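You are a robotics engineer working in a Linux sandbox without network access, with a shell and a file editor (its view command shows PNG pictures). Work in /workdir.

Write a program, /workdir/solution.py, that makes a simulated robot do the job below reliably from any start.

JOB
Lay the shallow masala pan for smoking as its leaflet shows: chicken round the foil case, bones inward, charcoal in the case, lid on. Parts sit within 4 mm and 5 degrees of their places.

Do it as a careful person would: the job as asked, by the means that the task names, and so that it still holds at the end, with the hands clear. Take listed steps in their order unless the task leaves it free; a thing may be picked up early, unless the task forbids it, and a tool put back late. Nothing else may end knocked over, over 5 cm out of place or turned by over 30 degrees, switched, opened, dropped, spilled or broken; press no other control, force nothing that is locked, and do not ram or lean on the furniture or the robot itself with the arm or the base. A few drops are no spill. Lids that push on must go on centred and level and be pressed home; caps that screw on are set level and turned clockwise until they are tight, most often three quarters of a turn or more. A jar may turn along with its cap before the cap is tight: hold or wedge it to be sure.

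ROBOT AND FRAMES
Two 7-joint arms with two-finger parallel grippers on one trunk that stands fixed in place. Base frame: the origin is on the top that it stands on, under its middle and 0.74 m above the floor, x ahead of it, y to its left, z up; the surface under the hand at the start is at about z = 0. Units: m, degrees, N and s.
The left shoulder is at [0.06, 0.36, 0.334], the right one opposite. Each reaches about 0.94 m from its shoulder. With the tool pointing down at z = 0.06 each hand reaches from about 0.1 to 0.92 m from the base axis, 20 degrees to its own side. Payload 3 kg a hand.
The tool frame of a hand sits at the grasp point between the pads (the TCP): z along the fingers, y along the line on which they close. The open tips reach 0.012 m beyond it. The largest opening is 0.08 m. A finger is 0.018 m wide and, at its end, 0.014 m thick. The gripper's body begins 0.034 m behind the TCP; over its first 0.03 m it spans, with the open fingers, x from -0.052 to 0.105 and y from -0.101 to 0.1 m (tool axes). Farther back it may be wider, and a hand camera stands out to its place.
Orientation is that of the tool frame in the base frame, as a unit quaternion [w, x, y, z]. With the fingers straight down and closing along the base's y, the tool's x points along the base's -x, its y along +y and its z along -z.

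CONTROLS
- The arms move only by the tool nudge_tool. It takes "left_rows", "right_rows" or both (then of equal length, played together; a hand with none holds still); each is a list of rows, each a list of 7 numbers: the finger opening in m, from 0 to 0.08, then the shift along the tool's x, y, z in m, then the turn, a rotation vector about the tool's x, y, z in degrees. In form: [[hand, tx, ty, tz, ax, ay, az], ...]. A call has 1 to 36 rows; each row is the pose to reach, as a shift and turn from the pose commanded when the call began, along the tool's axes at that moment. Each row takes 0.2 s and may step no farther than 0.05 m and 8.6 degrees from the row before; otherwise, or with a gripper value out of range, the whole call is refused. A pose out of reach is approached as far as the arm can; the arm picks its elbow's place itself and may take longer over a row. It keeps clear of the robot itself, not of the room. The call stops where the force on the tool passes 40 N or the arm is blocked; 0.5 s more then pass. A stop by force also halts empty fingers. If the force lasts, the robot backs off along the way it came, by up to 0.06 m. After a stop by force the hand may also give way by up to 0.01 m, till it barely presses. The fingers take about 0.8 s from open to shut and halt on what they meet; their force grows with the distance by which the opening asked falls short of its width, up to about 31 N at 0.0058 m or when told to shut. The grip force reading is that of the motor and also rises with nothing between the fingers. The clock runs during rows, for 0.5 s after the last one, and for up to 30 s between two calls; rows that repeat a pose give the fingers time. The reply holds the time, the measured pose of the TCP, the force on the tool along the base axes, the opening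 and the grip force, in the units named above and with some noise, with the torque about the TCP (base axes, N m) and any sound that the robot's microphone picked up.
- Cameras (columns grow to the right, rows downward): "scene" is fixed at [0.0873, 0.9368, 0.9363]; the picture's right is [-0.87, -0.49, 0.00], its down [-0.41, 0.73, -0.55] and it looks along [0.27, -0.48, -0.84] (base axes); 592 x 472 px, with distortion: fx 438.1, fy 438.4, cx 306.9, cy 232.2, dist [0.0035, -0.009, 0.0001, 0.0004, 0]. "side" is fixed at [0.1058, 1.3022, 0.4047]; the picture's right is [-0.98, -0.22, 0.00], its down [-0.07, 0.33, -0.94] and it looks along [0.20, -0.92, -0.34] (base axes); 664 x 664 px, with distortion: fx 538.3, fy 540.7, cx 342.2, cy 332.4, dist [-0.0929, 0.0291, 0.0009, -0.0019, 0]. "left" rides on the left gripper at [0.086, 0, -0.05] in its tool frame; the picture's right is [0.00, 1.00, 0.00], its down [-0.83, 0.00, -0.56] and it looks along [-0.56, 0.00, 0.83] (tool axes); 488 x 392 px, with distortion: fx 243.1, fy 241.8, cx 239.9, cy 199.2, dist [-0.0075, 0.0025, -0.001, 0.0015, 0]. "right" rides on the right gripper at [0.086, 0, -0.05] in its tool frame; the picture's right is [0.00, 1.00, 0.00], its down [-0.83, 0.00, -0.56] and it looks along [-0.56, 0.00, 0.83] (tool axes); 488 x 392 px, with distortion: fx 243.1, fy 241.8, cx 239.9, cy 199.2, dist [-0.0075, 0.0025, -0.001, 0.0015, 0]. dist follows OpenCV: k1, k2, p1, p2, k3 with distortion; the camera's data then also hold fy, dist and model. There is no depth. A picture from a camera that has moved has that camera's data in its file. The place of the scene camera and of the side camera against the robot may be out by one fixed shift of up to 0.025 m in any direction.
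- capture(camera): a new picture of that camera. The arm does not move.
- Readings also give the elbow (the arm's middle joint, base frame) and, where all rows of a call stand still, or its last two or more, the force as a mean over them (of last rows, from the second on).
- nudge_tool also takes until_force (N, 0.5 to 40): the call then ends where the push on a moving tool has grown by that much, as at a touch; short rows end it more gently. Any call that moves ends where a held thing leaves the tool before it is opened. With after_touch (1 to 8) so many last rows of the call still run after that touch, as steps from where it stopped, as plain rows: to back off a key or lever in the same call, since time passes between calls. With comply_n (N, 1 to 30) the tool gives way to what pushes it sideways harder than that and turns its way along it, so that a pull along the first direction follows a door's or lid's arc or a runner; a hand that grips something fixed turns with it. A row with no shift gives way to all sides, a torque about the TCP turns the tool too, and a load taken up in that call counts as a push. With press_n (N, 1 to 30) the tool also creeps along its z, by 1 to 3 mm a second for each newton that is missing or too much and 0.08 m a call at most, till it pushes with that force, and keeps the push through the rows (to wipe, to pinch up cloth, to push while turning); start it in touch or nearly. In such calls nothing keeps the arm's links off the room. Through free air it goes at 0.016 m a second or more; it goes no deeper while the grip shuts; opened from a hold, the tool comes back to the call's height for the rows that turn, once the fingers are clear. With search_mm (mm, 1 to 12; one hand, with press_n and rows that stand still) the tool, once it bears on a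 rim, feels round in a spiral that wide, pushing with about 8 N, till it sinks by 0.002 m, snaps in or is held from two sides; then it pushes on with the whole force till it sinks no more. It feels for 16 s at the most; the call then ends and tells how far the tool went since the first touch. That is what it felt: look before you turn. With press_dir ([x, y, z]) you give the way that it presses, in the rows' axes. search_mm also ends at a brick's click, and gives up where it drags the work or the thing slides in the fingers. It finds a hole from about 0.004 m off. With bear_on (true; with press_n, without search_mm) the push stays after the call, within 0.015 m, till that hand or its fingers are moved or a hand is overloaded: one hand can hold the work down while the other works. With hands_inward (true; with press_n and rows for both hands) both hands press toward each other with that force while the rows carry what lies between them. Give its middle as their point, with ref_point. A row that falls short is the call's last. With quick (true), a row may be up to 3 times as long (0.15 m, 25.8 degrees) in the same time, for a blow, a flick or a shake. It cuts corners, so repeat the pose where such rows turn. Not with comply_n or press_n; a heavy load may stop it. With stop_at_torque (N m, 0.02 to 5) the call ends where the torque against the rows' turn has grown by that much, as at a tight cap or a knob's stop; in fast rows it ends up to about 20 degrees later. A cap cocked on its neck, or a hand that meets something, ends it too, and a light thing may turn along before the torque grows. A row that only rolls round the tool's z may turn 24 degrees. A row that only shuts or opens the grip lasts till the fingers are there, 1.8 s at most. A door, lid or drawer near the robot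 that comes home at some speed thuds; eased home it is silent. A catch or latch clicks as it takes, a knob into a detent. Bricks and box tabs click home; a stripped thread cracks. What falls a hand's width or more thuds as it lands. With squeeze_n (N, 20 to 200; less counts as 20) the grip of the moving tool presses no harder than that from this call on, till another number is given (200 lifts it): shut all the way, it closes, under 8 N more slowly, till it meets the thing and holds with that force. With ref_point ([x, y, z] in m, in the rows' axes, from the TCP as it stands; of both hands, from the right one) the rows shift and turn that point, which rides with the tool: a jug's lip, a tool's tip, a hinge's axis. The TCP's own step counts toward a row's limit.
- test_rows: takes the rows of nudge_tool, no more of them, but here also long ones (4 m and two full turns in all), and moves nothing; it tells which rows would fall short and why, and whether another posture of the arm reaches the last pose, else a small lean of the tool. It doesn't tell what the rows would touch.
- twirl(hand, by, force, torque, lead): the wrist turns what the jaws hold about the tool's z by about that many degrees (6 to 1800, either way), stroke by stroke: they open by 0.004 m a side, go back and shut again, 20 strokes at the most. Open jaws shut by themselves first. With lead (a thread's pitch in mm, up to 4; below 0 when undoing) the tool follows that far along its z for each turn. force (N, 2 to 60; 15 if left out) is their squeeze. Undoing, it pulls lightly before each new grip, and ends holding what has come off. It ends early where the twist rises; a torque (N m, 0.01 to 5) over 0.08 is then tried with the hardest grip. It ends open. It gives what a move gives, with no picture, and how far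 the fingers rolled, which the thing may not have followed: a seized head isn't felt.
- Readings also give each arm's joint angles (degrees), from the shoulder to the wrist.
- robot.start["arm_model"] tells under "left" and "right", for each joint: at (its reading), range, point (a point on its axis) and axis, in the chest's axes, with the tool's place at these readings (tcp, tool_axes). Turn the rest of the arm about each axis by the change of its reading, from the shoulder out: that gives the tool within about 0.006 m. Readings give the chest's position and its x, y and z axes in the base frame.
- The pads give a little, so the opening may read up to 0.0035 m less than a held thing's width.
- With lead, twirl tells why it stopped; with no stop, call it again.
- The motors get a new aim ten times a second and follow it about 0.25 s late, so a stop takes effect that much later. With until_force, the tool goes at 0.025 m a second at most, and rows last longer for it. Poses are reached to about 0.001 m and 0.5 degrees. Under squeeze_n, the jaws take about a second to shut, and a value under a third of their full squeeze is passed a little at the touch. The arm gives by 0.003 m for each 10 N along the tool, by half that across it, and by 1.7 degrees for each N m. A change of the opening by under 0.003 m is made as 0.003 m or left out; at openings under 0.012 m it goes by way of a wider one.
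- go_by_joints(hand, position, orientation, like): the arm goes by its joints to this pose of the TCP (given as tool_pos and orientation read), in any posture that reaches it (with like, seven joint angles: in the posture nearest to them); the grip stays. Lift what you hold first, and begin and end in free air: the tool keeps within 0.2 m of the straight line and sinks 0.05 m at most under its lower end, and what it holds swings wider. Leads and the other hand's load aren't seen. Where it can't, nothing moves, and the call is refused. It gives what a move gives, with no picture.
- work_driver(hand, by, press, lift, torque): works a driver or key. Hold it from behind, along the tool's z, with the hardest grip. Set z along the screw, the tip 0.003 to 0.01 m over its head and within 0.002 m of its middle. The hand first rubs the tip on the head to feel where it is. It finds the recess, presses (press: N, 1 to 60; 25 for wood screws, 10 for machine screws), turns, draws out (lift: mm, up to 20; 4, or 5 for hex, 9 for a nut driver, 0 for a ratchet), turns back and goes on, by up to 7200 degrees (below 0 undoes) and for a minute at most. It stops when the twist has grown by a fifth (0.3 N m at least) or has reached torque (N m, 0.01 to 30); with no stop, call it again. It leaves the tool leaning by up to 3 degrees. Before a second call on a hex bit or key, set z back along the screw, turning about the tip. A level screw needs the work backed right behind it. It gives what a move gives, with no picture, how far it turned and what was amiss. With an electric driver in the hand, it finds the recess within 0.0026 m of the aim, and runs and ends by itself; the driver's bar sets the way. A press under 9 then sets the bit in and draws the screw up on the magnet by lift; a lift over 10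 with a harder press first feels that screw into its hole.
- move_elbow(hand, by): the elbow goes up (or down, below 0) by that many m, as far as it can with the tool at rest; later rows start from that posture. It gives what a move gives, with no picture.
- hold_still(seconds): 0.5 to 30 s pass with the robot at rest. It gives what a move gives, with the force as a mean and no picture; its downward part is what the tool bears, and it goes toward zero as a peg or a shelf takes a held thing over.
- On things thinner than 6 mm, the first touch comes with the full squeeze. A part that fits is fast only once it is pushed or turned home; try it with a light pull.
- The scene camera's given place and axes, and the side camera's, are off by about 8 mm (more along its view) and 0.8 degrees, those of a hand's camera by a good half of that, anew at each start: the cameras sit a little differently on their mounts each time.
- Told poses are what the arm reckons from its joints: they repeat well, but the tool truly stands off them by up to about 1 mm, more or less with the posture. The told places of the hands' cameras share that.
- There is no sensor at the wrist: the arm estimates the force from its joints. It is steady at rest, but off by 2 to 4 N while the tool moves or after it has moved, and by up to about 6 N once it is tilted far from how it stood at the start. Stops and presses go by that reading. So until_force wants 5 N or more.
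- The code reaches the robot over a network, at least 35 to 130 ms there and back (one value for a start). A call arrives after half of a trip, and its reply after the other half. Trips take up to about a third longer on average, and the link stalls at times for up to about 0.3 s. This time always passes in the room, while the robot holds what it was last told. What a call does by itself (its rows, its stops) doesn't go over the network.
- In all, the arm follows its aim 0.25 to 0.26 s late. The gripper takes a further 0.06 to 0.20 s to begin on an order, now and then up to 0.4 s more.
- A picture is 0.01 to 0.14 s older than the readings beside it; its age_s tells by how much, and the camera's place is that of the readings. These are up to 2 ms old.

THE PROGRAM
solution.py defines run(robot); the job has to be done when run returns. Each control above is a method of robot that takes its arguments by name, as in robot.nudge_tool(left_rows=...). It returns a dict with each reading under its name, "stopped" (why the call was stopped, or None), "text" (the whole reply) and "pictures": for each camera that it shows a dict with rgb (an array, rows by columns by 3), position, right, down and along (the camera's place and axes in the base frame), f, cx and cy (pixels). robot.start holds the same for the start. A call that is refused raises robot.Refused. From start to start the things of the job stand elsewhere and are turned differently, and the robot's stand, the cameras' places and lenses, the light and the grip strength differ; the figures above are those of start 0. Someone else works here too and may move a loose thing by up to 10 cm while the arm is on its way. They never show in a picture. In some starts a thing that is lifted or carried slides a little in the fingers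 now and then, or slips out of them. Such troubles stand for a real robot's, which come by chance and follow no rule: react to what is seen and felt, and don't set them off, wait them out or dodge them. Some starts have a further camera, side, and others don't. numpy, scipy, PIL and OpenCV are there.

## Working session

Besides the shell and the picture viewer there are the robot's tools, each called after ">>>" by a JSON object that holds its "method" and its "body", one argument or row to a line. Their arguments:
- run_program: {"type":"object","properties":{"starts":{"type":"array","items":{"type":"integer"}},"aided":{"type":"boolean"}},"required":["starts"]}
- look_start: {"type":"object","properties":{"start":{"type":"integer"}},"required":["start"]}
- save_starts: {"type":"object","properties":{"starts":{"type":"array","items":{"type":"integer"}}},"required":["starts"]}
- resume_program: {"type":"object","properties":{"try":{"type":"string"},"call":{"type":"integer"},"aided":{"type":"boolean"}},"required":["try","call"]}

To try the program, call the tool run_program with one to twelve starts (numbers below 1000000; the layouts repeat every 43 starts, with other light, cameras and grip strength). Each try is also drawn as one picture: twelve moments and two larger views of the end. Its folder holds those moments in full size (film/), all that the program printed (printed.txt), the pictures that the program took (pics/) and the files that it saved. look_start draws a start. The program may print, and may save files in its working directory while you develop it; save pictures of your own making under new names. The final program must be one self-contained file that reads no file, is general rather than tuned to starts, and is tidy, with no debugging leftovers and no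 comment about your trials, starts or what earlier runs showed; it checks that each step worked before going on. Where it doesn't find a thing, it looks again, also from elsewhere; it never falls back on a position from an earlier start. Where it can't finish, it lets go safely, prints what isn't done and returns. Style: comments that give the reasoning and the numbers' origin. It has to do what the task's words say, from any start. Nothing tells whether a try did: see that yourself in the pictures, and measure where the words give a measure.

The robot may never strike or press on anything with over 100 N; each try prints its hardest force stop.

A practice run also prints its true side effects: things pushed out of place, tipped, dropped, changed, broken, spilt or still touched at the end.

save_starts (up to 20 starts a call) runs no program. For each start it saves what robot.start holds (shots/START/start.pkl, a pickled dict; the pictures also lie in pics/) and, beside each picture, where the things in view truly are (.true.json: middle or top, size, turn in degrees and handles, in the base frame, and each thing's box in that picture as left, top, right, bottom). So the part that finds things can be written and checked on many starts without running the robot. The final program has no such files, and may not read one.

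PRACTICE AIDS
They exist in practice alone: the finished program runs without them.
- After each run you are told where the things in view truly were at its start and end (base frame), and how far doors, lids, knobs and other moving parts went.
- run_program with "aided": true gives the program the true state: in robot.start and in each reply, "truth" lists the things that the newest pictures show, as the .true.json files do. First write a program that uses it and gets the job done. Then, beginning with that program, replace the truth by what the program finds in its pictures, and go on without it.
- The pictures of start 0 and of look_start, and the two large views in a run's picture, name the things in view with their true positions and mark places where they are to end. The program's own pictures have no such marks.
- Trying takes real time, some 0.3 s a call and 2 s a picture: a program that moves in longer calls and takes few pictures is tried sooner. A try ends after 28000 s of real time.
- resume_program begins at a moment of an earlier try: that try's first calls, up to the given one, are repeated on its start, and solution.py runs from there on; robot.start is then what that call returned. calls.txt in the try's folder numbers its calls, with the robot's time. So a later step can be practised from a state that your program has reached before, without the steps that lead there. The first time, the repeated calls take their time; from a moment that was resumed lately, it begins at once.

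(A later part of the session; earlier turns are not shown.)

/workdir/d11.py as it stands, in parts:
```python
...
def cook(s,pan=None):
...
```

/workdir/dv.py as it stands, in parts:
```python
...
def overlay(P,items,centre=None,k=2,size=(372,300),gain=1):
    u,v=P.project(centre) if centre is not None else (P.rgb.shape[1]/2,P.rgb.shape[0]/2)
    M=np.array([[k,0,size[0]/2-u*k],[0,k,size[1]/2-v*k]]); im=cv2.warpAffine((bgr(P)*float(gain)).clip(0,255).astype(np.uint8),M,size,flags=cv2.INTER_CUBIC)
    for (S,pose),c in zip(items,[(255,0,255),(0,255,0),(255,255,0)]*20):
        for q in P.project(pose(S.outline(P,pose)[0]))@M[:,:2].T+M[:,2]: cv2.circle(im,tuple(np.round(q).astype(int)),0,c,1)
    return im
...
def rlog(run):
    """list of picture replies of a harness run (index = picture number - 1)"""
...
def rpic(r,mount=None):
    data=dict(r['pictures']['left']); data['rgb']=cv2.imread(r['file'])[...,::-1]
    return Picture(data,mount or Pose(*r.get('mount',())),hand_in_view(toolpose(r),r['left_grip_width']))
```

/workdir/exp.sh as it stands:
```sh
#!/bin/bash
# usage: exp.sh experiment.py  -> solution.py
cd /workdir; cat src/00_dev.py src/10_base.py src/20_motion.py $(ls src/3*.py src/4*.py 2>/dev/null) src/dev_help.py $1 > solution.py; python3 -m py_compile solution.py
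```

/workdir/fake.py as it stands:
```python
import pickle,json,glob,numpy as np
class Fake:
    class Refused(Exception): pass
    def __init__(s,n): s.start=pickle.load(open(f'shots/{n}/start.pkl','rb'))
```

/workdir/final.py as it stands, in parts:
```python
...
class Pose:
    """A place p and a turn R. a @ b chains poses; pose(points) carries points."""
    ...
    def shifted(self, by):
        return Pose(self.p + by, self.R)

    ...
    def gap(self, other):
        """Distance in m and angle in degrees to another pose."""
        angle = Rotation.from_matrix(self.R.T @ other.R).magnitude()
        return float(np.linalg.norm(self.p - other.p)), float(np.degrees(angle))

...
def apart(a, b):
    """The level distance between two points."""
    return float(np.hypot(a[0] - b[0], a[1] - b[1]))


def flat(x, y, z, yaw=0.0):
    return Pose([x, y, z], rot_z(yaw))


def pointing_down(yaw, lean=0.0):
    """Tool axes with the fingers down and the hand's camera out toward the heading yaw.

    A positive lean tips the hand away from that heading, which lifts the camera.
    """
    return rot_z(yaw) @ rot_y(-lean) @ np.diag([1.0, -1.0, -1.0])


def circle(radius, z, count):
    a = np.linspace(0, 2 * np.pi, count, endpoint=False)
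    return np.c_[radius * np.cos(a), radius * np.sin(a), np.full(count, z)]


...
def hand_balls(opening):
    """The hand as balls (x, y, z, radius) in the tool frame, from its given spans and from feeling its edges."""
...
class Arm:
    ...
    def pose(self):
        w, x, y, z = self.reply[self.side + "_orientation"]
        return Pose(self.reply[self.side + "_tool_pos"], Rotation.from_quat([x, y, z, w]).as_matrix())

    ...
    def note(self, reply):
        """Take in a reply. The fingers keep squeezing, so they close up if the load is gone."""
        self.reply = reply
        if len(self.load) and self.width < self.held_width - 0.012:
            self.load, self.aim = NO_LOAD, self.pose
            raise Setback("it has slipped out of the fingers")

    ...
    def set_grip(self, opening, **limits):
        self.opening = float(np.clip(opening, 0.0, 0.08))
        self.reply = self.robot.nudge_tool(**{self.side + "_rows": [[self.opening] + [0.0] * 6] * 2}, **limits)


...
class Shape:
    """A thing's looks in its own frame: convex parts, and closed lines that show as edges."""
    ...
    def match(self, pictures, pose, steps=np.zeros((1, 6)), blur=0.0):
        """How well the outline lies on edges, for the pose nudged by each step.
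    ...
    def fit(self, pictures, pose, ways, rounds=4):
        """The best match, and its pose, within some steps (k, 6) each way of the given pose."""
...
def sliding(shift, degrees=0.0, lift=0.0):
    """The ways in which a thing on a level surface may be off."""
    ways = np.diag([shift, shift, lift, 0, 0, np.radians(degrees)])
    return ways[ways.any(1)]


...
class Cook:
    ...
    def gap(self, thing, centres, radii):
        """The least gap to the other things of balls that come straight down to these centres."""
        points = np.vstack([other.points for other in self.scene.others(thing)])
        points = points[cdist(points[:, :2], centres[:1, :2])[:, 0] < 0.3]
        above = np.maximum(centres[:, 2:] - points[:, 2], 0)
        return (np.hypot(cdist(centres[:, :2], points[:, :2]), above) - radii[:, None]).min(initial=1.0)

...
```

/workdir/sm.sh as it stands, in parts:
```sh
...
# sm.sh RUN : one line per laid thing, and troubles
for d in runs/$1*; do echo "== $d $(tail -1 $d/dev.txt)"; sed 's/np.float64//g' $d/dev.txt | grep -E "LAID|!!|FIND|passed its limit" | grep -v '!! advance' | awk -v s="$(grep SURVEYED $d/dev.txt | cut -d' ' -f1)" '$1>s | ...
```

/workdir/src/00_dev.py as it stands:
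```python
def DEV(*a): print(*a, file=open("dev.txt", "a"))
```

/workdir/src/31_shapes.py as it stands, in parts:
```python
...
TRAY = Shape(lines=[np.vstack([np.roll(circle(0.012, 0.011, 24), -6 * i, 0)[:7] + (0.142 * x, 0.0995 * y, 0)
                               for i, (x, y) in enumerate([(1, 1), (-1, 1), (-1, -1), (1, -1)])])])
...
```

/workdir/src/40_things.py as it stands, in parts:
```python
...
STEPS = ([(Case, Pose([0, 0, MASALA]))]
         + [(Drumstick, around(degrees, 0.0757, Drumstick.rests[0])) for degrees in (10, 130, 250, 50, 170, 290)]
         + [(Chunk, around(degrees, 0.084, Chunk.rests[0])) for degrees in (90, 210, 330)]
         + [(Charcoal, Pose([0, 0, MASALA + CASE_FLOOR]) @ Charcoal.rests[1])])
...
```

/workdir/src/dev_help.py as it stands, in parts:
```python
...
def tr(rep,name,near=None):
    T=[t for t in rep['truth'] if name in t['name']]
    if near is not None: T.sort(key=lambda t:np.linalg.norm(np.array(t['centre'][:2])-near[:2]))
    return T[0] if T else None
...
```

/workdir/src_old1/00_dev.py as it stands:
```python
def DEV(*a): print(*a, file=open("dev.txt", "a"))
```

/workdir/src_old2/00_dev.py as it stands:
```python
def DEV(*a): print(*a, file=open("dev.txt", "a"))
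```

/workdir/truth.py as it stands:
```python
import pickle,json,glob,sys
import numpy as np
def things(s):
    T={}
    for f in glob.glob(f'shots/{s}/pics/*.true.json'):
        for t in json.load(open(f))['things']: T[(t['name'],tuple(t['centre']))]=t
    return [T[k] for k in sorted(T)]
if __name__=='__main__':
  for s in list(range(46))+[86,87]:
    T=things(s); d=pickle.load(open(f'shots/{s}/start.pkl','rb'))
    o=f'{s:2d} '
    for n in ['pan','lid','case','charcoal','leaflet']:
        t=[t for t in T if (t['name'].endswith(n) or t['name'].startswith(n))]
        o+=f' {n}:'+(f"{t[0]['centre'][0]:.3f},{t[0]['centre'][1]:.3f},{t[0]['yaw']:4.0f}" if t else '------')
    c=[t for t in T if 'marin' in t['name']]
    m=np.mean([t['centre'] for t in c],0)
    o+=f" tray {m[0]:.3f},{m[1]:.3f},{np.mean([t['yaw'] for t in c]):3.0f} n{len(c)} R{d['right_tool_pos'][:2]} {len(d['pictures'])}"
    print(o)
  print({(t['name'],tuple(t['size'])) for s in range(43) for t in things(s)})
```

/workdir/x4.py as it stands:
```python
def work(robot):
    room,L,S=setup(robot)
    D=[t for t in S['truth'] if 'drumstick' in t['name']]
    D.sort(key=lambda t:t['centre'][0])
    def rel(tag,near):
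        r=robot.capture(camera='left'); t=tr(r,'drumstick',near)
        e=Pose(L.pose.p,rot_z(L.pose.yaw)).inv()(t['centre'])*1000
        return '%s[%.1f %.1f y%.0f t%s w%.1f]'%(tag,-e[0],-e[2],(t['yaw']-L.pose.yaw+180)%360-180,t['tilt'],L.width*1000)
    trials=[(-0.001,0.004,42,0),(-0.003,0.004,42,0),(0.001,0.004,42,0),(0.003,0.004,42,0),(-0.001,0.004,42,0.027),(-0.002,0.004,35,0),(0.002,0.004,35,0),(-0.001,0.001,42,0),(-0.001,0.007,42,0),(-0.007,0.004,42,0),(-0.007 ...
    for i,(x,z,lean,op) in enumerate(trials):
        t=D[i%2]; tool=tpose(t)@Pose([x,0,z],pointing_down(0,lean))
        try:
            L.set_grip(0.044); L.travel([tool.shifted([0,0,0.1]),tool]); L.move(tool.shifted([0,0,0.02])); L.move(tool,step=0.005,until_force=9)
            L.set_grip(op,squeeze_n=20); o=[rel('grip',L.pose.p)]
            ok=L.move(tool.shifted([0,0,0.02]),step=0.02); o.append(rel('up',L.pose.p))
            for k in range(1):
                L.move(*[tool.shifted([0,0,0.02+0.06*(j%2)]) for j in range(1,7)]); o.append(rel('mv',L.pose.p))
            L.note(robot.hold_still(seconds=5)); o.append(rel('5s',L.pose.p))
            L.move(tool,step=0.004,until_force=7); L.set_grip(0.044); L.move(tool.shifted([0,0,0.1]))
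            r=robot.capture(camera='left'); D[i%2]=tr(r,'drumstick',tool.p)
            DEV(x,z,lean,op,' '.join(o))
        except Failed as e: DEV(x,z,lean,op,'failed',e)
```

>>> {"method": "run_program", "body": {
  "starts": [49,52],
  "aided": true
}}

```text
start 49: the program ran to its end; ended at 291 s after 223 calls; force stops 0; side effects: none; picture: runs/041_start49/film.png
truly, at the start (base frame, m): shallow masala pan middle [0.312, 0.502, 0.038], turned 5.0 degrees; marinated drumstick middle [0.243, 0.866, 0.019], turned 1.0 degrees; marinated drumstick middle [0.249, 0.798, 0.019], turned 1.0 degrees; marinated thigh chunk middle [0.254, 0.73, 0.02], turned 1.0 degrees; marinated drumstick middle [0.341, 0.874, 0.019], turned 5.0 degrees; marinated drumstick middle [0.346, 0.806, 0.019], turned 5.0 degrees; marinated thigh chunk middle [0.351, 0.738, 0.02], turned 5.0 degrees; marinated drumstick middle [0.439, 0.882, 0.019], turned 9.0 degrees; marinated drumstick middle [0.444, 0.815, 0.019], turned 9.0 degrees; marinated thigh chunk middle [0.449, 0.747, 0.02], turned 9.0 degrees; pleated foil case middle [0.676, 0.266, 0.015], turned 11.0 degrees; charcoal chunk middle [0.499, 0.149, 0.012], turned 53.0 degrees; domed pan lid middle [0.263, 0.184, 0.029], turned 92.0 degrees; green tikka cube middle [0.446, -0.005, 0.026], turned -83.0 degrees; green tikka cube middle [0.446, -0.075, 0.026], turned -97.0 degrees; green tikka cube middle [0.446, -0.145, 0.026], turned -90.0 degrees
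truly, at the end (base frame, m): shallow masala pan middle [0.312, 0.502, 0.038], turned 5.0 degrees; marinated drumstick middle [0.285, 0.888, 0.019], turned 4.0 degrees; marinated drumstick middle [0.264, 0.808, 0.019], turned 16.0 degrees; marinated thigh chunk middle [0.255, 0.728, 0.02], turned 1.0 degrees; marinated drumstick middle [0.349, 0.868, 0.019], turned 16.0 degrees; marinated drumstick middle [0.347, 0.805, 0.019], turned 5.0 degrees; marinated thigh chunk middle [0.352, 0.737, 0.02], turned 5.0 degrees; marinated drumstick middle [0.439, 0.881, 0.019], turned 9.0 degrees; marinated drumstick middle [0.445, 0.813, 0.019], turned 9.0 degrees; marinated thigh chunk middle [0.45, 0.745, 0.02], turned 9.0 degrees; pleated foil case middle [0.676, 0.266, 0.015], turned 11.0 degrees; charcoal chunk middle [0.499, 0.149, 0.012], turned 53.0 degrees; domed pan lid middle [0.263, 0.184, 0.029], turned 92.0 degrees; steel chicken tray middle [0.346, 0.803, 0.006], turned -85.0 degrees; smoking leaflet middle [0.624, 0.713, 0.133], turned -91.0 degrees; chilli cup middle [0.245, -0.79, 0.021], turned -90.0 degrees
truly, parts that move: light switch rocker turns from -7 (shut) to 7 (open) degrees: 7 at the start, 7 to 7 on the way, 7 at the end

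start 52: the program ran to its end; ended at 280 s after 222 calls; force stops 0; side effects: none; picture: runs/041_start52/film.png
truly, at the start (base frame, m): shallow masala pan middle [0.339, 0.457, 0.038], turned -1.0 degrees; marinated drumstick middle [0.226, 0.828, 0.019], turned -5.0 degrees; marinated drumstick middle [0.225, 0.76, 0.019], turned -5.0 degrees; marinated thigh chunk middle [0.223, 0.692, 0.02], turned -5.0 degrees; marinated drumstick middle [0.325, 0.826, 0.019], turned -1.0 degrees; marinated drumstick middle [0.323, 0.758, 0.019], turned -1.0 degrees; marinated thigh chunk middle [0.321, 0.69, 0.02], turned -1.0 degrees; marinated drumstick middle [0.422, 0.824, 0.019], turned 3.0 degrees; marinated drumstick middle [0.421, 0.756, 0.019], turned 3.0 degrees; marinated thigh chunk middle [0.419, 0.688, 0.02], turned 3.0 degrees; pleated foil case middle [0.562, 0.299, 0.015], turned -167.0 degrees; charcoal chunk middle [0.44, 0.261, 0.012], turned -152.0 degrees; domed pan lid middle [0.239, 0.162, 0.029], turned -99.0 degrees; smoking leaflet middle [0.622, 0.639, 0.133], turned -90.0 degrees; green tikka cube middle [0.446, -0.055, 0.026], turned -83.0 degrees; green tikka cube middle [0.446, -0.125, 0.026], turned -97.0 degrees
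truly, at the end (base frame, m): shallow masala pan middle [0.339, 0.457, 0.038], turned -1.0 degrees; marinated drumstick middle [0.238, 0.832, 0.019], turned -9.0 degrees; marinated drumstick middle [0.237, 0.763, 0.019], turned 0.0 degrees; marinated thigh chunk middle [0.223, 0.693, 0.02], turned -5.0 degrees; marinated drumstick middle [0.325, 0.826, 0.019], turned -1.0 degrees; marinated drumstick middle [0.323, 0.758, 0.019], turned -1.0 degrees; marinated thigh chunk middle [0.321, 0.69, 0.02], turned -1.0 degrees; marinated drumstick middle [0.423, 0.824, 0.019], turned 3.0 degrees; marinated drumstick middle [0.421, 0.756, 0.019], turned 3.0 degrees; marinated thigh chunk middle [0.419, 0.688, 0.02], turned 3.0 degrees; pleated foil case middle [0.562, 0.299, 0.015], turned -167.0 degrees; charcoal chunk middle [0.44, 0.261, 0.012], turned -152.0 degrees; domed pan lid middle [0.239, 0.162, 0.029], turned -99.0 degrees; steel chicken tray middle [0.322, 0.757, 0.006], turned -91.0 degrees; smoking leaflet middle [0.622, 0.639, 0.133], turned -90.0 degrees; three-armed handle middle [0.337, -0.66, 0.016], turned -90.0 degrees
truly, parts that move: light switch rocker turns from -7 (shut) to 7 (open) degrees: 7 at the start, 7 to 7 on the way, 7 at the end
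```

```bash
cd /workdir && cat runs/041_*/dev.txt
```

```text
-0.001 0.004 42 0 grip[-2.1 5.5 y0 t8 w27.2] up[-2.6 5.6 y2 t11 w26.6] mv[-2.7 6.1 y2 t11 w26.6] 5s[-3.0 6.0 y2 t11 w26.6]
-0.003 0.004 42 0 grip[-2.7 5.0 y0 t0 w28.3] up[-4.9 7.2 y3 t13 w25.6] mv[-4.1 7.6 y3 t13 w25.5] 5s[-4.5 7.6 y3 t13 w25.5]
0.001 0.004 42 0 grip[-3.1 8.6 y-2 t8 w25.5] up[-12.9 24.3 y-1 t0 w0.0] mv[-12.4 23.8 y-1 t0 w0.0] 5s[-12.4 23.8 y-1 t0 w0.0]
0.003 0.004 42 0 grip[2.6 3.6 y2 t0 w30.0] up[2.2 3.7 y2 t0 w30.0] mv[3.1 3.8 y2 t0 w30.0] 5s[2.1 3.8 y2 t0 w30.0]
-0.001 0.004 42 0.027 grip[-2.0 8.0 y-3 t1 w28.9] up[-3.5 23.5 y-2 t0 w27.0] mv[-3.3 23.9 y-1 t0 w27.0] 5s[-3.2 23.5 y-1 t0 w27.0]
-0.002 0.004 35 0 grip[-1.3 4.4 y-4 t0 w29.3] up[-1.7 4.2 y-4 t0 w29.3] mv[-0.9 4.2 y-4 t0 w29.3] 5s[-1.0 3.9 y-4 t0 w29.3]
0.002 0.004 35 0 grip[0.1 7.2 y0 t7 w27.6] up[-0.7 8.0 y3 t11 w26.8] mv[-1.3 8.9 y3 t11 w26.8] 5s[-1.5 8.8 y3 t11 w26.8]
-0.001 0.001 42 0 grip[-0.3 1.3 y2 t0 w29.3] up[-0.2 0.6 y3 t0 w29.3] mv[0.0 0.4 y2 t0 w29.3] 5s[-0.1 0.8 y2 t0 w29.3]
-0.001 0.007 42 0 grip[-3.8 8.0 y-2 t4 w25.6] up[-10.9 26.2 y0 t0 w0.0] mv[-10.8 27.5 y0 t0 w0.0] 5s[-11.1 27.5 y0 t0 w0.0]
-0.007 0.004 42 0 grip[-5.9 4.0 y1 t0 w27.2] up[-17.1 23.8 y8 t0 w0.0] mv[-17.2 23.7 y8 t0 w0.0] 5s[-17.4 23.8 y8 t0 w0.0]
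-0.007 0.001 42 0 grip[-15.6 9.2 y-0 t2 w17.7] up[-15.8 11.4 y3 t8 w17.1] mv[-15.5 12.0 y3 t8 w16.9] 5s[-16.0 11.6 y3 t8 w16.9]
-0.001 0.004 48 0 grip[-1.9 3.3 y1 t2 w28.7] up[-3.3 6.3 y4 t14 w26.2] mv[-2.4 7.1 y4 t14 w26.2] 5s[-2.5 7.2 y4 t15 w26.2]
-0.001 0.004 42 0 grip[-1.2 3.6 y2 t2 w29.3] up[-2.7 6.1 y3 t13 w27.1] mv[-2.7 6.4 y3 t13 w27.1] 5s[-2.8 6.6 y3 t13 w27.1]
-0.003 0.004 42 0 grip[-4.0 4.3 y1 t5 w27.9] up[-4.9 5.9 y2 t12 w26.6] mv[-5.2 5.9 y2 t12 w26.6] 5s[-4.3 6.1 y2 t12 w26.6]
0.001 0.004 42 0 grip[0.7 3.9 y1 t1 w30.1] up[0.3 3.3 y2 t2 w29.8] mv[0.6 3.7 y2 t2 w29.8] 5s[0.6 3.8 y2 t2 w29.8]
0.003 0.004 42 0 grip[2.6 4.0 y1 t0 w30.7] up[1.4 7.0 y3 t12 w28.3] mv[1.8 7.1 y3 t12 w28.3] 5s[1.8 7.3 y3 t12 w28.3]
-0.001 0.004 42 0.027 grip[-0.7 4.0 y1 t1 w29.7] up[-1.8 6.9 y3 t12 w28.3] mv[-1.5 6.8 y3 t11 w28.3] 5s[-1.9 7.0 y3 t11 w28.3]
-0.002 0.004 35 0 grip[-1.3 3.4 y-0 t0 w29.4] up[-1.8 2.5 y-0 t0 w29.3] mv[-1.6 3.1 y-0 t0 w29.3] 5s[-1.2 3.4 y-0 t0 w29.3]
0.002 0.004 35 0 grip[1.9 3.8 y-1 t0 w30.4] up[2.1 3.2 y-1 t0 w30.4] mv[2.4 3.8 y-1 t0 w30.4] 5s[2.0 3.9 y-1 t0 w30.4]
-0.001 0.001 42 0 grip[-0.3 1.4 y0 t0 w29.8] up[-0.3 1.1 y0 t0 w29.7] mv[-0.3 1.2 y0 t0 w29.7] 5s[-0.3 1.3 y0 t0 w29.7]
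-0.001 0.007 42 0 grip[-3.2 7.4 y-2 t7 w27.1] up[-9.6 27.3 y1 t0 w16.1] mv[-10.1 26.9 y1 t0 w0.0] 5s[-10.1 26.8 y1 t0 w0.0]
-0.007 0.004 42 0 grip[-9.2 4.2 y-2 t3 w26.0] up[-12.9 23.7 y-8 t0 w6.3] mv[-13.0 23.7 y-8 t0 w0.0] 5s[-13.1 24.1 y-8 t0 w0.0]
-0.007 0.001 42 0 grip[-7.3 1.1 y0 t0 w27.8] up[-7.0 0.7 y0 t0 w27.8] mv[-7.7 0.2 y0 t0 w27.6] 5s[-6.8 0.3 y0 t0 w27.6]
-0.001 0.004 48 0 grip[-1.5 4.4 y-0 t1 w29.3] up[-2.6 5.0 y-0 t11 w27.1] mv[-3.3 5.1 y-0 t11 w27.1] 5s[-3.6 5.1 y-0 t11 w27.1]
```

```bash
cd /workdir && cat > k4.py <<'EOF'
from d11 import *
c=cook(1); S=c.scene
S.case.pose=S.pan.pose@STEPS[0][1]
for th,(K,p) in zip(S.chicken,STEPS[1:10]): th.pose=S.pan.pose@p
for idx,name,w,xs in ((5,'drum',0.038,(-4,-2,0,2,4,6)),(7,'chunk',0.043,(-12,-10,-8,-6,-4))):
    t=S.chicken[idx]
    if idx==5: keep=[k.pose for k in S.chicken[6:]]; [setattr(k,'pose',None) for k in S.chicken[6:]]
    else: [setattr(k,'pose',p) for k,p in zip(S.chicken[6:],keep)]
    print(name,'x',xs)
    for lean in (25,30,35,38,42,46):
        row=[]
        for z in (-1,1,3):
            o=[]
            for x in xs:
                tool=t.pose@Pose([x/1000,0,z/1000],pointing_down(0,lean)); b=hand_balls(w); b=b[b[:,2]<-0.03]
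                o.append('%3.0f'%(1000*c.gap(t,tool(b[:,:3]),b[:,3])))
            row.append('z%d:'%z+''.join(o))
        print(lean,' | '.join(row))
EOF
python3 k4.py
```

```text
drum x (-4, -2, 0, 2, 4, 6)
25 z-1:  1 -0 -1 -3 -4 -5 | z1:  1 -0 -1 -3 -4 -5 | z3:  1 -0 -1 -3 -4 -5
30 z-1:  3  2  1 -0 -2 -3 | z1:  3  2  1 -0 -2 -3 | z3:  3  2  1 -0 -2 -3
35 z-1:  5  4  3  2  1 -1 | z1:  5  4  3  2  1 -1 | z3:  5  4  3  2  1 -1
38 z-1:  5  5  4  3  2  1 | z1:  6  5  4  3  2  1 | z3:  6  5  4  3  2  1
42 z-1:  2  3  4  5  3  2 | z1:  4  5  6  5  3  2 | z3:  6  7  6  5  3  2
46 z-1: -1 -0  1  2  4  4 | z1:  1  2  3  4  5  4 | z3:  3  4  4  5  5  4
chunk x (-12, -10, -8, -6, -4)
25 z-1:  1 -0 -1 -3 -4 | z1:  1 -0 -1 -3 -4 | z3:  1 -0 -1 -3 -4
30 z-1:  3  2  1 -1 -2 | z1:  3  2  1 -1 -2 | z3:  3  2  1 -1 -2
35 z-1:  5  4  3  2  0 | z1:  5  4  3  2  0 | z3:  5  4  3  2  0
38 z-1:  6  5  4  3  2 | z1:  6  5  4  3  2 | z3:  6  5  4  3  2
42 z-1:  3  4  5  4  3 | z1:  5  5  5  4  3 | z3:  7  7  5  4  3
46 z-1: -0  1  1  3  4 | z1:  2  2  3  4  5 | z3:  4  4  5  6  5
```

```bash
cd /workdir && python3 - <<'EOF'
import re
s=open('/workdir/x4.py').read()
s=re.sub(r"trials=\[.*\]\n","trials=[(x/1000,z/1000,lean,0) for z in (-1,1,2.5) for lean,xs in ((42,(0,2,4)),(35,(-3,-1,1))) for x in xs]\n",s)
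s=s.replace("            L.note(robot.hold_still(seconds=5)); o.append(rel('5s',L.pose.p))\n","").replace("; o.append(rel('up',L.pose.p))","")
s=s.replace("            L.set_grip(op,","            f=L.reply['left_ft_force'][2]; L.set_grip(op,").replace("DEV(x,z,lean,op,' '.join(o))","DEV(x*1000,z*1000,lean,f,' '.join(o))")
open('/workdir/x4.py','w').write(s)
EOF
./exp.sh x4.py
```

```text
(no output)
```

>>> {"method": "run_program", "body": {
  "starts": [49,52],
  "aided": true
}}

```text
start 49: the program ran to its end; ended at 327 s after 275 calls; force stops 0; side effects: none; picture: runs/042_start49/film.png
truly, at the start (base frame, m): shallow masala pan middle [0.312, 0.502, 0.038], turned 5.0 degrees; marinated drumstick middle [0.243, 0.866, 0.019], turned 1.0 degrees; marinated drumstick middle [0.249, 0.798, 0.019], turned 1.0 degrees; marinated thigh chunk middle [0.254, 0.73, 0.02], turned 1.0 degrees; marinated drumstick middle [0.341, 0.874, 0.019], turned 5.0 degrees; marinated drumstick middle [0.346, 0.806, 0.019], turned 5.0 degrees; marinated thigh chunk middle [0.351, 0.738, 0.02], turned 5.0 degrees; marinated drumstick middle [0.439, 0.882, 0.019], turned 9.0 degrees; marinated drumstick middle [0.444, 0.815, 0.019], turned 9.0 degrees; marinated thigh chunk middle [0.449, 0.747, 0.02], turned 9.0 degrees; pleated foil case middle [0.676, 0.266, 0.015], turned 11.0 degrees; charcoal chunk middle [0.499, 0.149, 0.012], turned 53.0 degrees; domed pan lid middle [0.263, 0.184, 0.029], turned 92.0 degrees; green tikka cube middle [0.446, -0.005, 0.026], turned -83.0 degrees; green tikka cube middle [0.446, -0.075, 0.026], turned -97.0 degrees; green tikka cube middle [0.446, -0.145, 0.026], turned -90.0 degrees
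truly, at the end (base frame, m): shallow masala pan middle [0.312, 0.502, 0.038], turned 5.0 degrees; marinated drumstick middle [0.242, 0.87, 0.019], turned -3.0 degrees; marinated drumstick middle [0.247, 0.802, 0.019], turned -1.0 degrees; marinated thigh chunk middle [0.253, 0.736, 0.02], turned 0.0 degrees; marinated drumstick middle [0.343, 0.879, 0.019], turned 4.0 degrees; marinated drumstick middle [0.347, 0.811, 0.019], turned 4.0 degrees; marinated thigh chunk middle [0.351, 0.743, 0.02], turned 4.0 degrees; marinated drumstick middle [0.441, 0.885, 0.019], turned 8.0 degrees; marinated drumstick middle [0.445, 0.817, 0.019], turned 8.0 degrees; marinated thigh chunk middle [0.449, 0.749, 0.02], turned 8.0 degrees; pleated foil case middle [0.676, 0.266, 0.015], turned 11.0 degrees; charcoal chunk middle [0.499, 0.149, 0.012], turned 53.0 degrees; domed pan lid middle [0.263, 0.184, 0.029], turned 92.0 degrees; steel chicken tray middle [0.346, 0.809, 0.006], turned -86.0 degrees; smoking leaflet middle [0.624, 0.713, 0.133], turned -91.0 degrees; chilli cup middle [0.245, -0.79, 0.021], turned -90.0 degrees
truly, parts that move: light switch rocker turns from -7 (shut) to 7 (open) degrees: 7 at the start, 7 to 7 on the way, 7 at the end

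start 52: the program ran to its end; ended at 309 s after 277 calls; force stops 0; side effects: none; picture: runs/042_start52/film.png
truly, at the start (base frame, m): shallow masala pan middle [0.339, 0.457, 0.038], turned -1.0 degrees; marinated drumstick middle [0.226, 0.828, 0.019], turned -5.0 degrees; marinated drumstick middle [0.225, 0.76, 0.019], turned -5.0 degrees; marinated thigh chunk middle [0.223, 0.692, 0.02], turned -5.0 degrees; marinated drumstick middle [0.325, 0.826, 0.019], turned -1.0 degrees; marinated drumstick middle [0.323, 0.758, 0.019], turned -1.0 degrees; marinated thigh chunk middle [0.321, 0.69, 0.02], turned -1.0 degrees; marinated drumstick middle [0.422, 0.824, 0.019], turned 3.0 degrees; marinated drumstick middle [0.421, 0.756, 0.019], turned 3.0 degrees; marinated thigh chunk middle [0.419, 0.688, 0.02], turned 3.0 degrees; pleated foil case middle [0.562, 0.299, 0.015], turned -167.0 degrees; charcoal chunk middle [0.44, 0.261, 0.012], turned -152.0 degrees; domed pan lid middle [0.239, 0.162, 0.029], turned -99.0 degrees; smoking leaflet middle [0.622, 0.639, 0.133], turned -90.0 degrees; green tikka cube middle [0.446, -0.055, 0.026], turned -83.0 degrees; green tikka cube middle [0.446, -0.125, 0.026], turned -97.0 degrees
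truly, at the end (base frame, m): shallow masala pan middle [0.339, 0.457, 0.038], turned -1.0 degrees; marinated drumstick middle [0.225, 0.825, 0.019], turned -9.0 degrees; marinated drumstick middle [0.224, 0.761, 0.019], turned -6.0 degrees; marinated thigh chunk middle [0.223, 0.692, 0.02], turned -5.0 degrees; marinated drumstick middle [0.325, 0.826, 0.019], turned -1.0 degrees; marinated drumstick middle [0.323, 0.758, 0.019], turned -1.0 degrees; marinated thigh chunk middle [0.321, 0.69, 0.02], turned -2.0 degrees; marinated drumstick middle [0.423, 0.824, 0.019], turned 3.0 degrees; marinated drumstick middle [0.421, 0.756, 0.019], turned 3.0 degrees; marinated thigh chunk middle [0.419, 0.688, 0.02], turned 2.0 degrees; pleated foil case middle [0.562, 0.299, 0.015], turned -167.0 degrees; charcoal chunk middle [0.44, 0.261, 0.012], turned -152.0 degrees; domed pan lid middle [0.239, 0.162, 0.029], turned -99.0 degrees; steel chicken tray middle [0.322, 0.757, 0.006], turned -91.0 degrees; three-armed handle middle [0.337, -0.66, 0.016], turned -90.0 degrees; smoking leaflet middle [0.622, 0.639, 0.133], turned -90.0 degrees
truly, parts that move: light switch rocker turns from -7 (shut) to 7 (open) degrees: 7 at the start, 7 to 7 on the way, 7 at the end
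```

```bash
cd /workdir && paste runs/042_*/dev.txt | sed 's/grip//g; s/mv//g'
```

```text
0.0 -1.0 42 3.6 [-0.1 -0.1 y-0 t0 w29.3] [-0.1 -0.5 y-0 t0 w29.3]	0.0 -1.0 42 5.6 [0.4 -0.2 y-1 t0 w29.8] [-0.1 0.3 y-1 t0 w29.8]
2.0 -1.0 42 5.2 [2.9 -0.0 y-3 t0 w30.0] [3.0 -0.5 y-2 t0 w30.0]	2.0 -1.0 42 5.9 [0.6 0.2 y-2 t0 w30.1] [1.1 -0.5 y-2 t0 w30.1]
4.0 -1.0 42 6.2 [3.4 -0.2 y-3 t0 w30.6] [3.1 -0.4 y-3 t0 w30.6]	4.0 -1.0 42 5.3 [4.6 -0.0 y0 t0 w31.0] [5.0 -0.5 y0 t0 w31.0]
-3.0 -1.0 35 5.5 [-3.7 -0.1 y0 t0 w27.7] [-3.4 0.1 y0 t0 w27.7]	-3.0 -1.0 35 5.4 [-4.6 -0.1 y-1 t0 w28.2] [-4.8 -0.6 y-1 t0 w28.1]
-1.0 -1.0 35 1.4 [-1.4 -0.2 y-1 t0 w28.7] [-0.7 0.1 y-1 t0 w28.7]	-1.0 -1.0 35 2.8 [-0.4 0.3 y2 t0 w29.3] [-1.0 -0.3 y2 t1 w29.3]
1.0 -1.0 35 5.7 [1.0 -0.0 y-2 t0 w29.3] [0.4 0.2 y-2 t0 w29.3]	1.0 -1.0 35 7.3 [1.8 -0.0 y1 t0 w29.8] [1.5 -0.5 y-0 t0 w29.8]
0.0 1.0 42 1.6 [0.3 1.0 y-1 t1 w29.5] [0.1 1.0 y-1 t1 w29.5]	0.0 1.0 42 3.4 [0.6 0.2 y0 t0 w29.8] [0.7 -0.1 y0 t0 w29.8]
2.0 1.0 42 -0.7 [2.3 0.8 y0 t0 w30.2] [2.3 1.7 y0 t0 w30.2]	2.0 1.0 42 1.7 [2.1 0.9 y-1 t0 w30.7] [2.4 0.2 y-1 t0 w30.7]
4.0 1.0 42 0.4 [3.9 0.9 y-0 t0 w30.6] [2.9 0.8 y-0 t0 w30.6]	4.0 1.0 42 1.6 [4.1 0.4 y0 t0 w31.0] [3.7 -0.2 y0 t0 w30.9]
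-3.0 1.0 35 1.6 [-2.9 1.1 y-0 t0 w28.3] [-2.8 0.8 y-1 t0 w28.3]	-3.0 1.0 35 1.3 [-3.1 1.4 y0 t0 w28.6] [-2.6 1.0 y1 t0 w28.6]
-1.0 1.0 35 2.2 [-1.6 1.5 y0 t0 w28.7] [-1.9 1.0 y0 t0 w28.7]	-1.0 1.0 35 1.5 [1.2 0.8 y-1 t0 w29.7] [0.8 0.4 y-1 t0 w29.7]
1.0 1.0 35 2.6 [2.4 0.9 y1 t0 w29.6] [2.1 0.9 y1 t0 w29.6]	1.0 1.0 35 2.1 [0.6 1.3 y-0 t0 w29.8] [0.9 0.7 y-0 t0 w29.8]
0.0 2.5 42 2.3 [0.6 2.7 y1 t0 w29.8] [0.1 2.0 y1 t0 w29.8]	0.0 2.5 42 0.7 [1.0 2.5 y1 t0 w30.3] [1.0 2.3 y0 t0 w30.3]
2.0 2.5 42 1.8 [3.5 2.6 y2 t1 w30.6] [2.9 2.1 y1 t1 w30.6]	2.0 2.5 42 2.4 [2.5 2.7 y-1 t0 w30.7] [2.2 2.1 y-1 t0 w30.7]
4.0 2.5 42 2.1 [3.8 2.8 y0 t0 w30.8] [4.0 2.3 y0 t0 w30.8]	4.0 2.5 42 1.4 [2.6 2.1 y-0 t0 w31.0] [2.5 1.6 y-0 t0 w31.0]
-3.0 2.5 35 2.2 [-3.3 3.4 y-0 t0 w28.3] [-3.7 3.2 y-0 t0 w28.3]	-3.0 2.5 35 1.9 [-3.0 2.0 y-1 t0 w28.8] [-2.9 1.7 y-1 t0 w28.6]
-1.0 2.5 35 2.0 [-1.1 2.2 y-0 t0 w28.9] [-1.3 2.2 y-0 t0 w28.9]	-1.0 2.5 35 1.9 [-0.9 2.5 y-1 t0 w29.5] [-0.6 1.9 y-1 t0 w29.5]
1.0 2.5 35 1.9 [1.0 2.8 y0 t0 w29.6] [1.7 2.6 y0 t0 w29.6]	1.0 2.5 35 1.9 [2.0 2.1 y0 t0 w30.1] [1.6 1.5 y0 t0 w30.1]
```

```bash
cd /workdir && cat > k5.py <<'EOF'
from dv import *
ims=[]
for run in ('039_start49','039_start52'):
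    L=rlog(run); ks=[i for i,r in enumerate(L) if r and r['call']>400]
    print([(i,L[i]['tag']) for i in ks[-6:]])
    for i in (ks[-2],ks[-1]):
        r=L[i]; P=rpic(r); t=[tr(q,'tray') for q in L[i-4:i+1] if tr(q,'tray')][0]; T=flat(*t['centre'][:2],0,t['yaw']+90)
        print(t['size'] if 'size' in t else t); ims.append(overlay(P,[(TRAY,T)],None,k=1,size=(488,392)))
cv2.imwrite('v/a.png',np.vstack([np.hstack(ims[:2]),np.hstack(ims[2:])]))
EOF
python3 k5.py
```

```text
[(73, ''), (74, 'check/find'), (75, ''), (76, 'check/find'), (77, ''), (78, 'check/find')]
[0.225, 0.31, 0.012]
[0.225, 0.31, 0.012]
[(76, ''), (77, 'check/find'), (78, ''), (79, 'check/find'), (80, ''), (81, 'check/find')]
[0.225, 0.31, 0.012]
[0.225, 0.31, 0.012]
```

View /workdir/v/a.png

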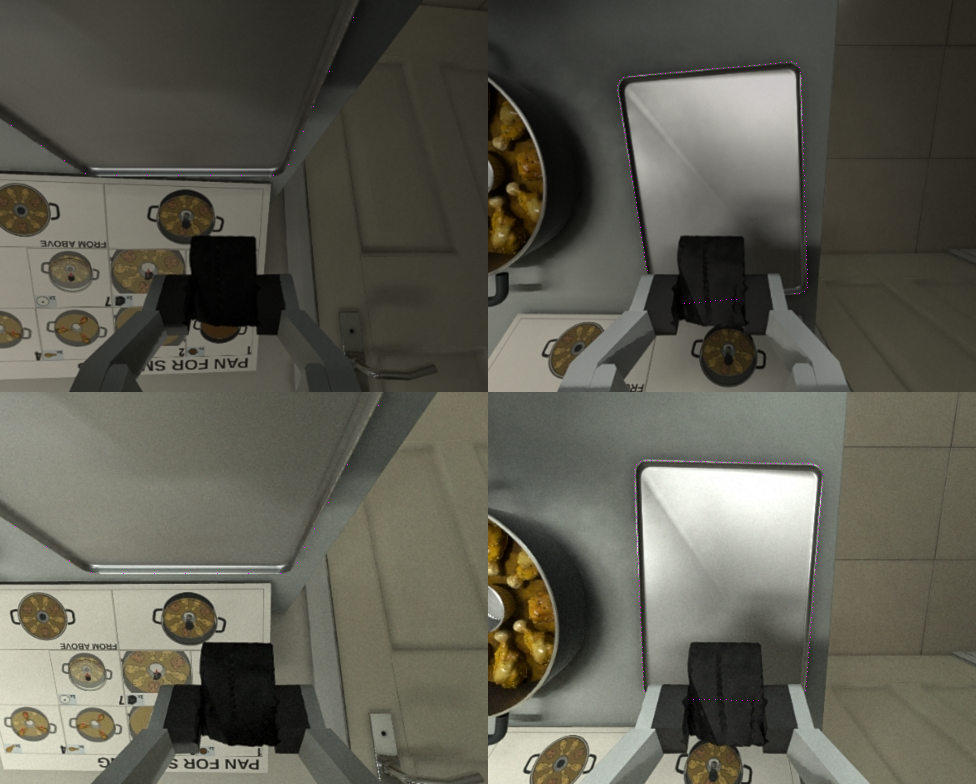

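```bash
cd /workdir && cat > k6.py <<'EOF'
from dv import *
def box(inset,z,r=0.012):
    return np.vstack([np.roll(circle(max(r-inset,0.002), z, 24), -6 * i, 0)[:7] + ((0.155-inset-max(r-inset,0.002)) * x, (0.1125-inset-max(r-inset,0.002)) * y, 0) for i, (x, y) in enumerate([(1, 1), (-1, 1), (-1, -1), (1, -1)])])
data=[]
for run in ['039_start%d'%s for s in range(48,54)]+['030_start11','030_start14','030_start5','030_start29']:
    L=rlog(run)
    for r in L[1:]:
        t=tr(r,'tray')
        if t and 'find' in r['tag'] and 'over' not in r['tag']:
            P=rpic(r); T=flat(*t['centre'][:2],0,t['yaw']+90)
            if apart(P.pose.p,T.p)<0.1 and P.pose.p[2]>0.3: data.append((P,T))
print(len(data)); data=data[::max(1,len(data)//16)]
for z in (0.004,0.012):
    print(z,[(i,round(np.mean([Shape(lines=[box(i/1000,z)]).match([P],T)[0] for P,T in data]),2)) for i in range(-1,11)])
for name,Sh in (('old',TRAY),('two',Shape(lines=[box(0.0005,0.012),box(0.007,0.004)])),('two8',Shape(lines=[box(0.0005,0.012),box(0.008,0.004)]))):
    R=[Sh.fit([P],T.shifted([0.006,0.005,0]),sliding(0.02,4)) for P,T in data]
    print(name,[ '%.1f/%.1f'%(m,apart(p.p,T.p)*1000) for (m,p),(P,T) in zip(R,data)])
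EOF
python3 k6.py | sed 's/np.float64//g'
```

```text
36
0.004 [(-1, (0.95)), (0, (1.11)), (1, (0.97)), (2, (0.74)), (3, (0.87)), (4, (1.24)), (5, (1.4)), (6, (1.26)), (7, (0.96)), (8, (0.65)), (9, (0.42)), (10, (0.27))]
0.012 [(-1, (0.38)), (0, (0.59)), (1, (0.79)), (2, (1.02)), (3, (1.1)), (4, (0.91)), (5, (0.78)), (6, (0.98)), (7, (1.27)), (8, (1.33)), (9, (1.11)), (10, (0.77))]
old ['1.2/6.6', '1.4/2.0', '1.0/9.4', '1.0/9.3', '1.1/2.3', '1.2/6.2', '1.2/6.4', '1.2/6.6', '1.3/1.6', '1.2/1.5', '1.2/6.9', '1.1/6.9', '1.1/10.7', '1.3/5.5', '1.3/6.5', '1.3/8.5', '1.2/2.3', '1.5/6.2']
two ['1.0/3.0', '1.1/3.4', '1.0/1.6', '1.0/1.4', '0.9/7.5', '1.0/1.8', '1.0/1.7', '1.0/1.5', '1.0/1.5', '0.9/7.7', '1.0/1.5', '1.0/2.3', '1.0/2.9', '1.1/1.9', '1.1/2.1', '1.2/2.4', '1.0/2.5', '1.1/3.2']
two8 ['0.8/2.9', '1.0/4.2', '0.9/2.1', '0.9/2.0', '0.9/8.4', '0.9/2.2', '0.9/2.3', '0.9/2.1', '0.9/2.2', '0.8/2.0', '0.8/2.1', '0.9/7.5', '0.9/3.3', '1.0/2.1', '1.0/7.3', '1.1/3.3', '0.9/8.1', '1.1/4.8']
```

```bash
cd /workdir && cat >> k6.py <<'EOF'
print('---')
for name,ls in (('a',[(0.0005,0.004),(0.005,0.004)]),('b',[(0.0025,0.012),(0.005,0.004)]),('c',[(0.0,0.004),(0.0052,0.004)]),('d',[(0.005,0.004)]),('e',[(0.002,0.008),(0.0055,0.006)])):
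    Sh=Shape(lines=[box(*l) for l in ls])
    R=[Sh.fit([P],T.shifted([0.006,0.005,0]),sliding(0.02,4)) for P,T in data]
    print(name,' '.join([ '%.1f/%.1f'%(m,apart(p.p,T.p)*1000) for (m,p),(P,T) in zip(R,data)]))
EOF
python3 k6.py | sed -n '/---/,$p'
```

```text
---
a 1.4/1.1 1.4/1.3 1.3/0.7 1.3/0.8 1.3/0.4 1.4/0.9 1.4/0.6 1.4/0.8 1.4/1.0 1.3/0.7 1.3/0.8 1.4/1.6 1.5/1.4 1.4/1.3 1.4/0.9 1.3/1.1 1.4/0.6 1.4/0.6
b 1.4/0.7 1.4/1.4 1.3/0.6 1.3/0.7 1.3/0.8 1.4/0.6 1.4/0.6 1.4/0.8 1.4/0.9 1.3/1.0 1.3/0.6 1.3/2.2 1.5/1.9 1.5/1.1 1.5/1.3 1.5/1.2 1.4/0.9 1.5/0.7
c 1.5/0.8 1.5/1.3 1.3/0.7 1.3/0.7 1.4/0.6 1.4/0.8 1.4/0.6 1.4/0.9 1.4/0.9 1.4/0.7 1.3/0.6 1.4/1.8 1.5/1.8 1.5/1.1 1.4/1.0 1.4/0.8 1.4/0.8 1.4/0.3
d 1.5/1.2 1.6/1.1 1.5/0.9 1.5/1.1 1.5/0.6 1.6/0.5 1.6/0.7 1.6/0.6 1.6/0.6 1.5/1.0 1.4/0.9 1.5/2.6 1.6/3.6 1.5/0.4 1.6/4.0 1.7/4.4 1.5/4.7 2.0/0.5
e 1.4/1.4 1.4/1.4 1.3/0.4 1.2/0.8 1.3/4.2 1.4/0.9 1.4/0.4 1.4/0.8 1.4/1.0 1.4/0.8 1.3/0.8 1.4/1.4 1.4/1.3 1.4/1.5 1.4/0.5 1.3/3.8 1.4/0.4 1.5/0.3
```

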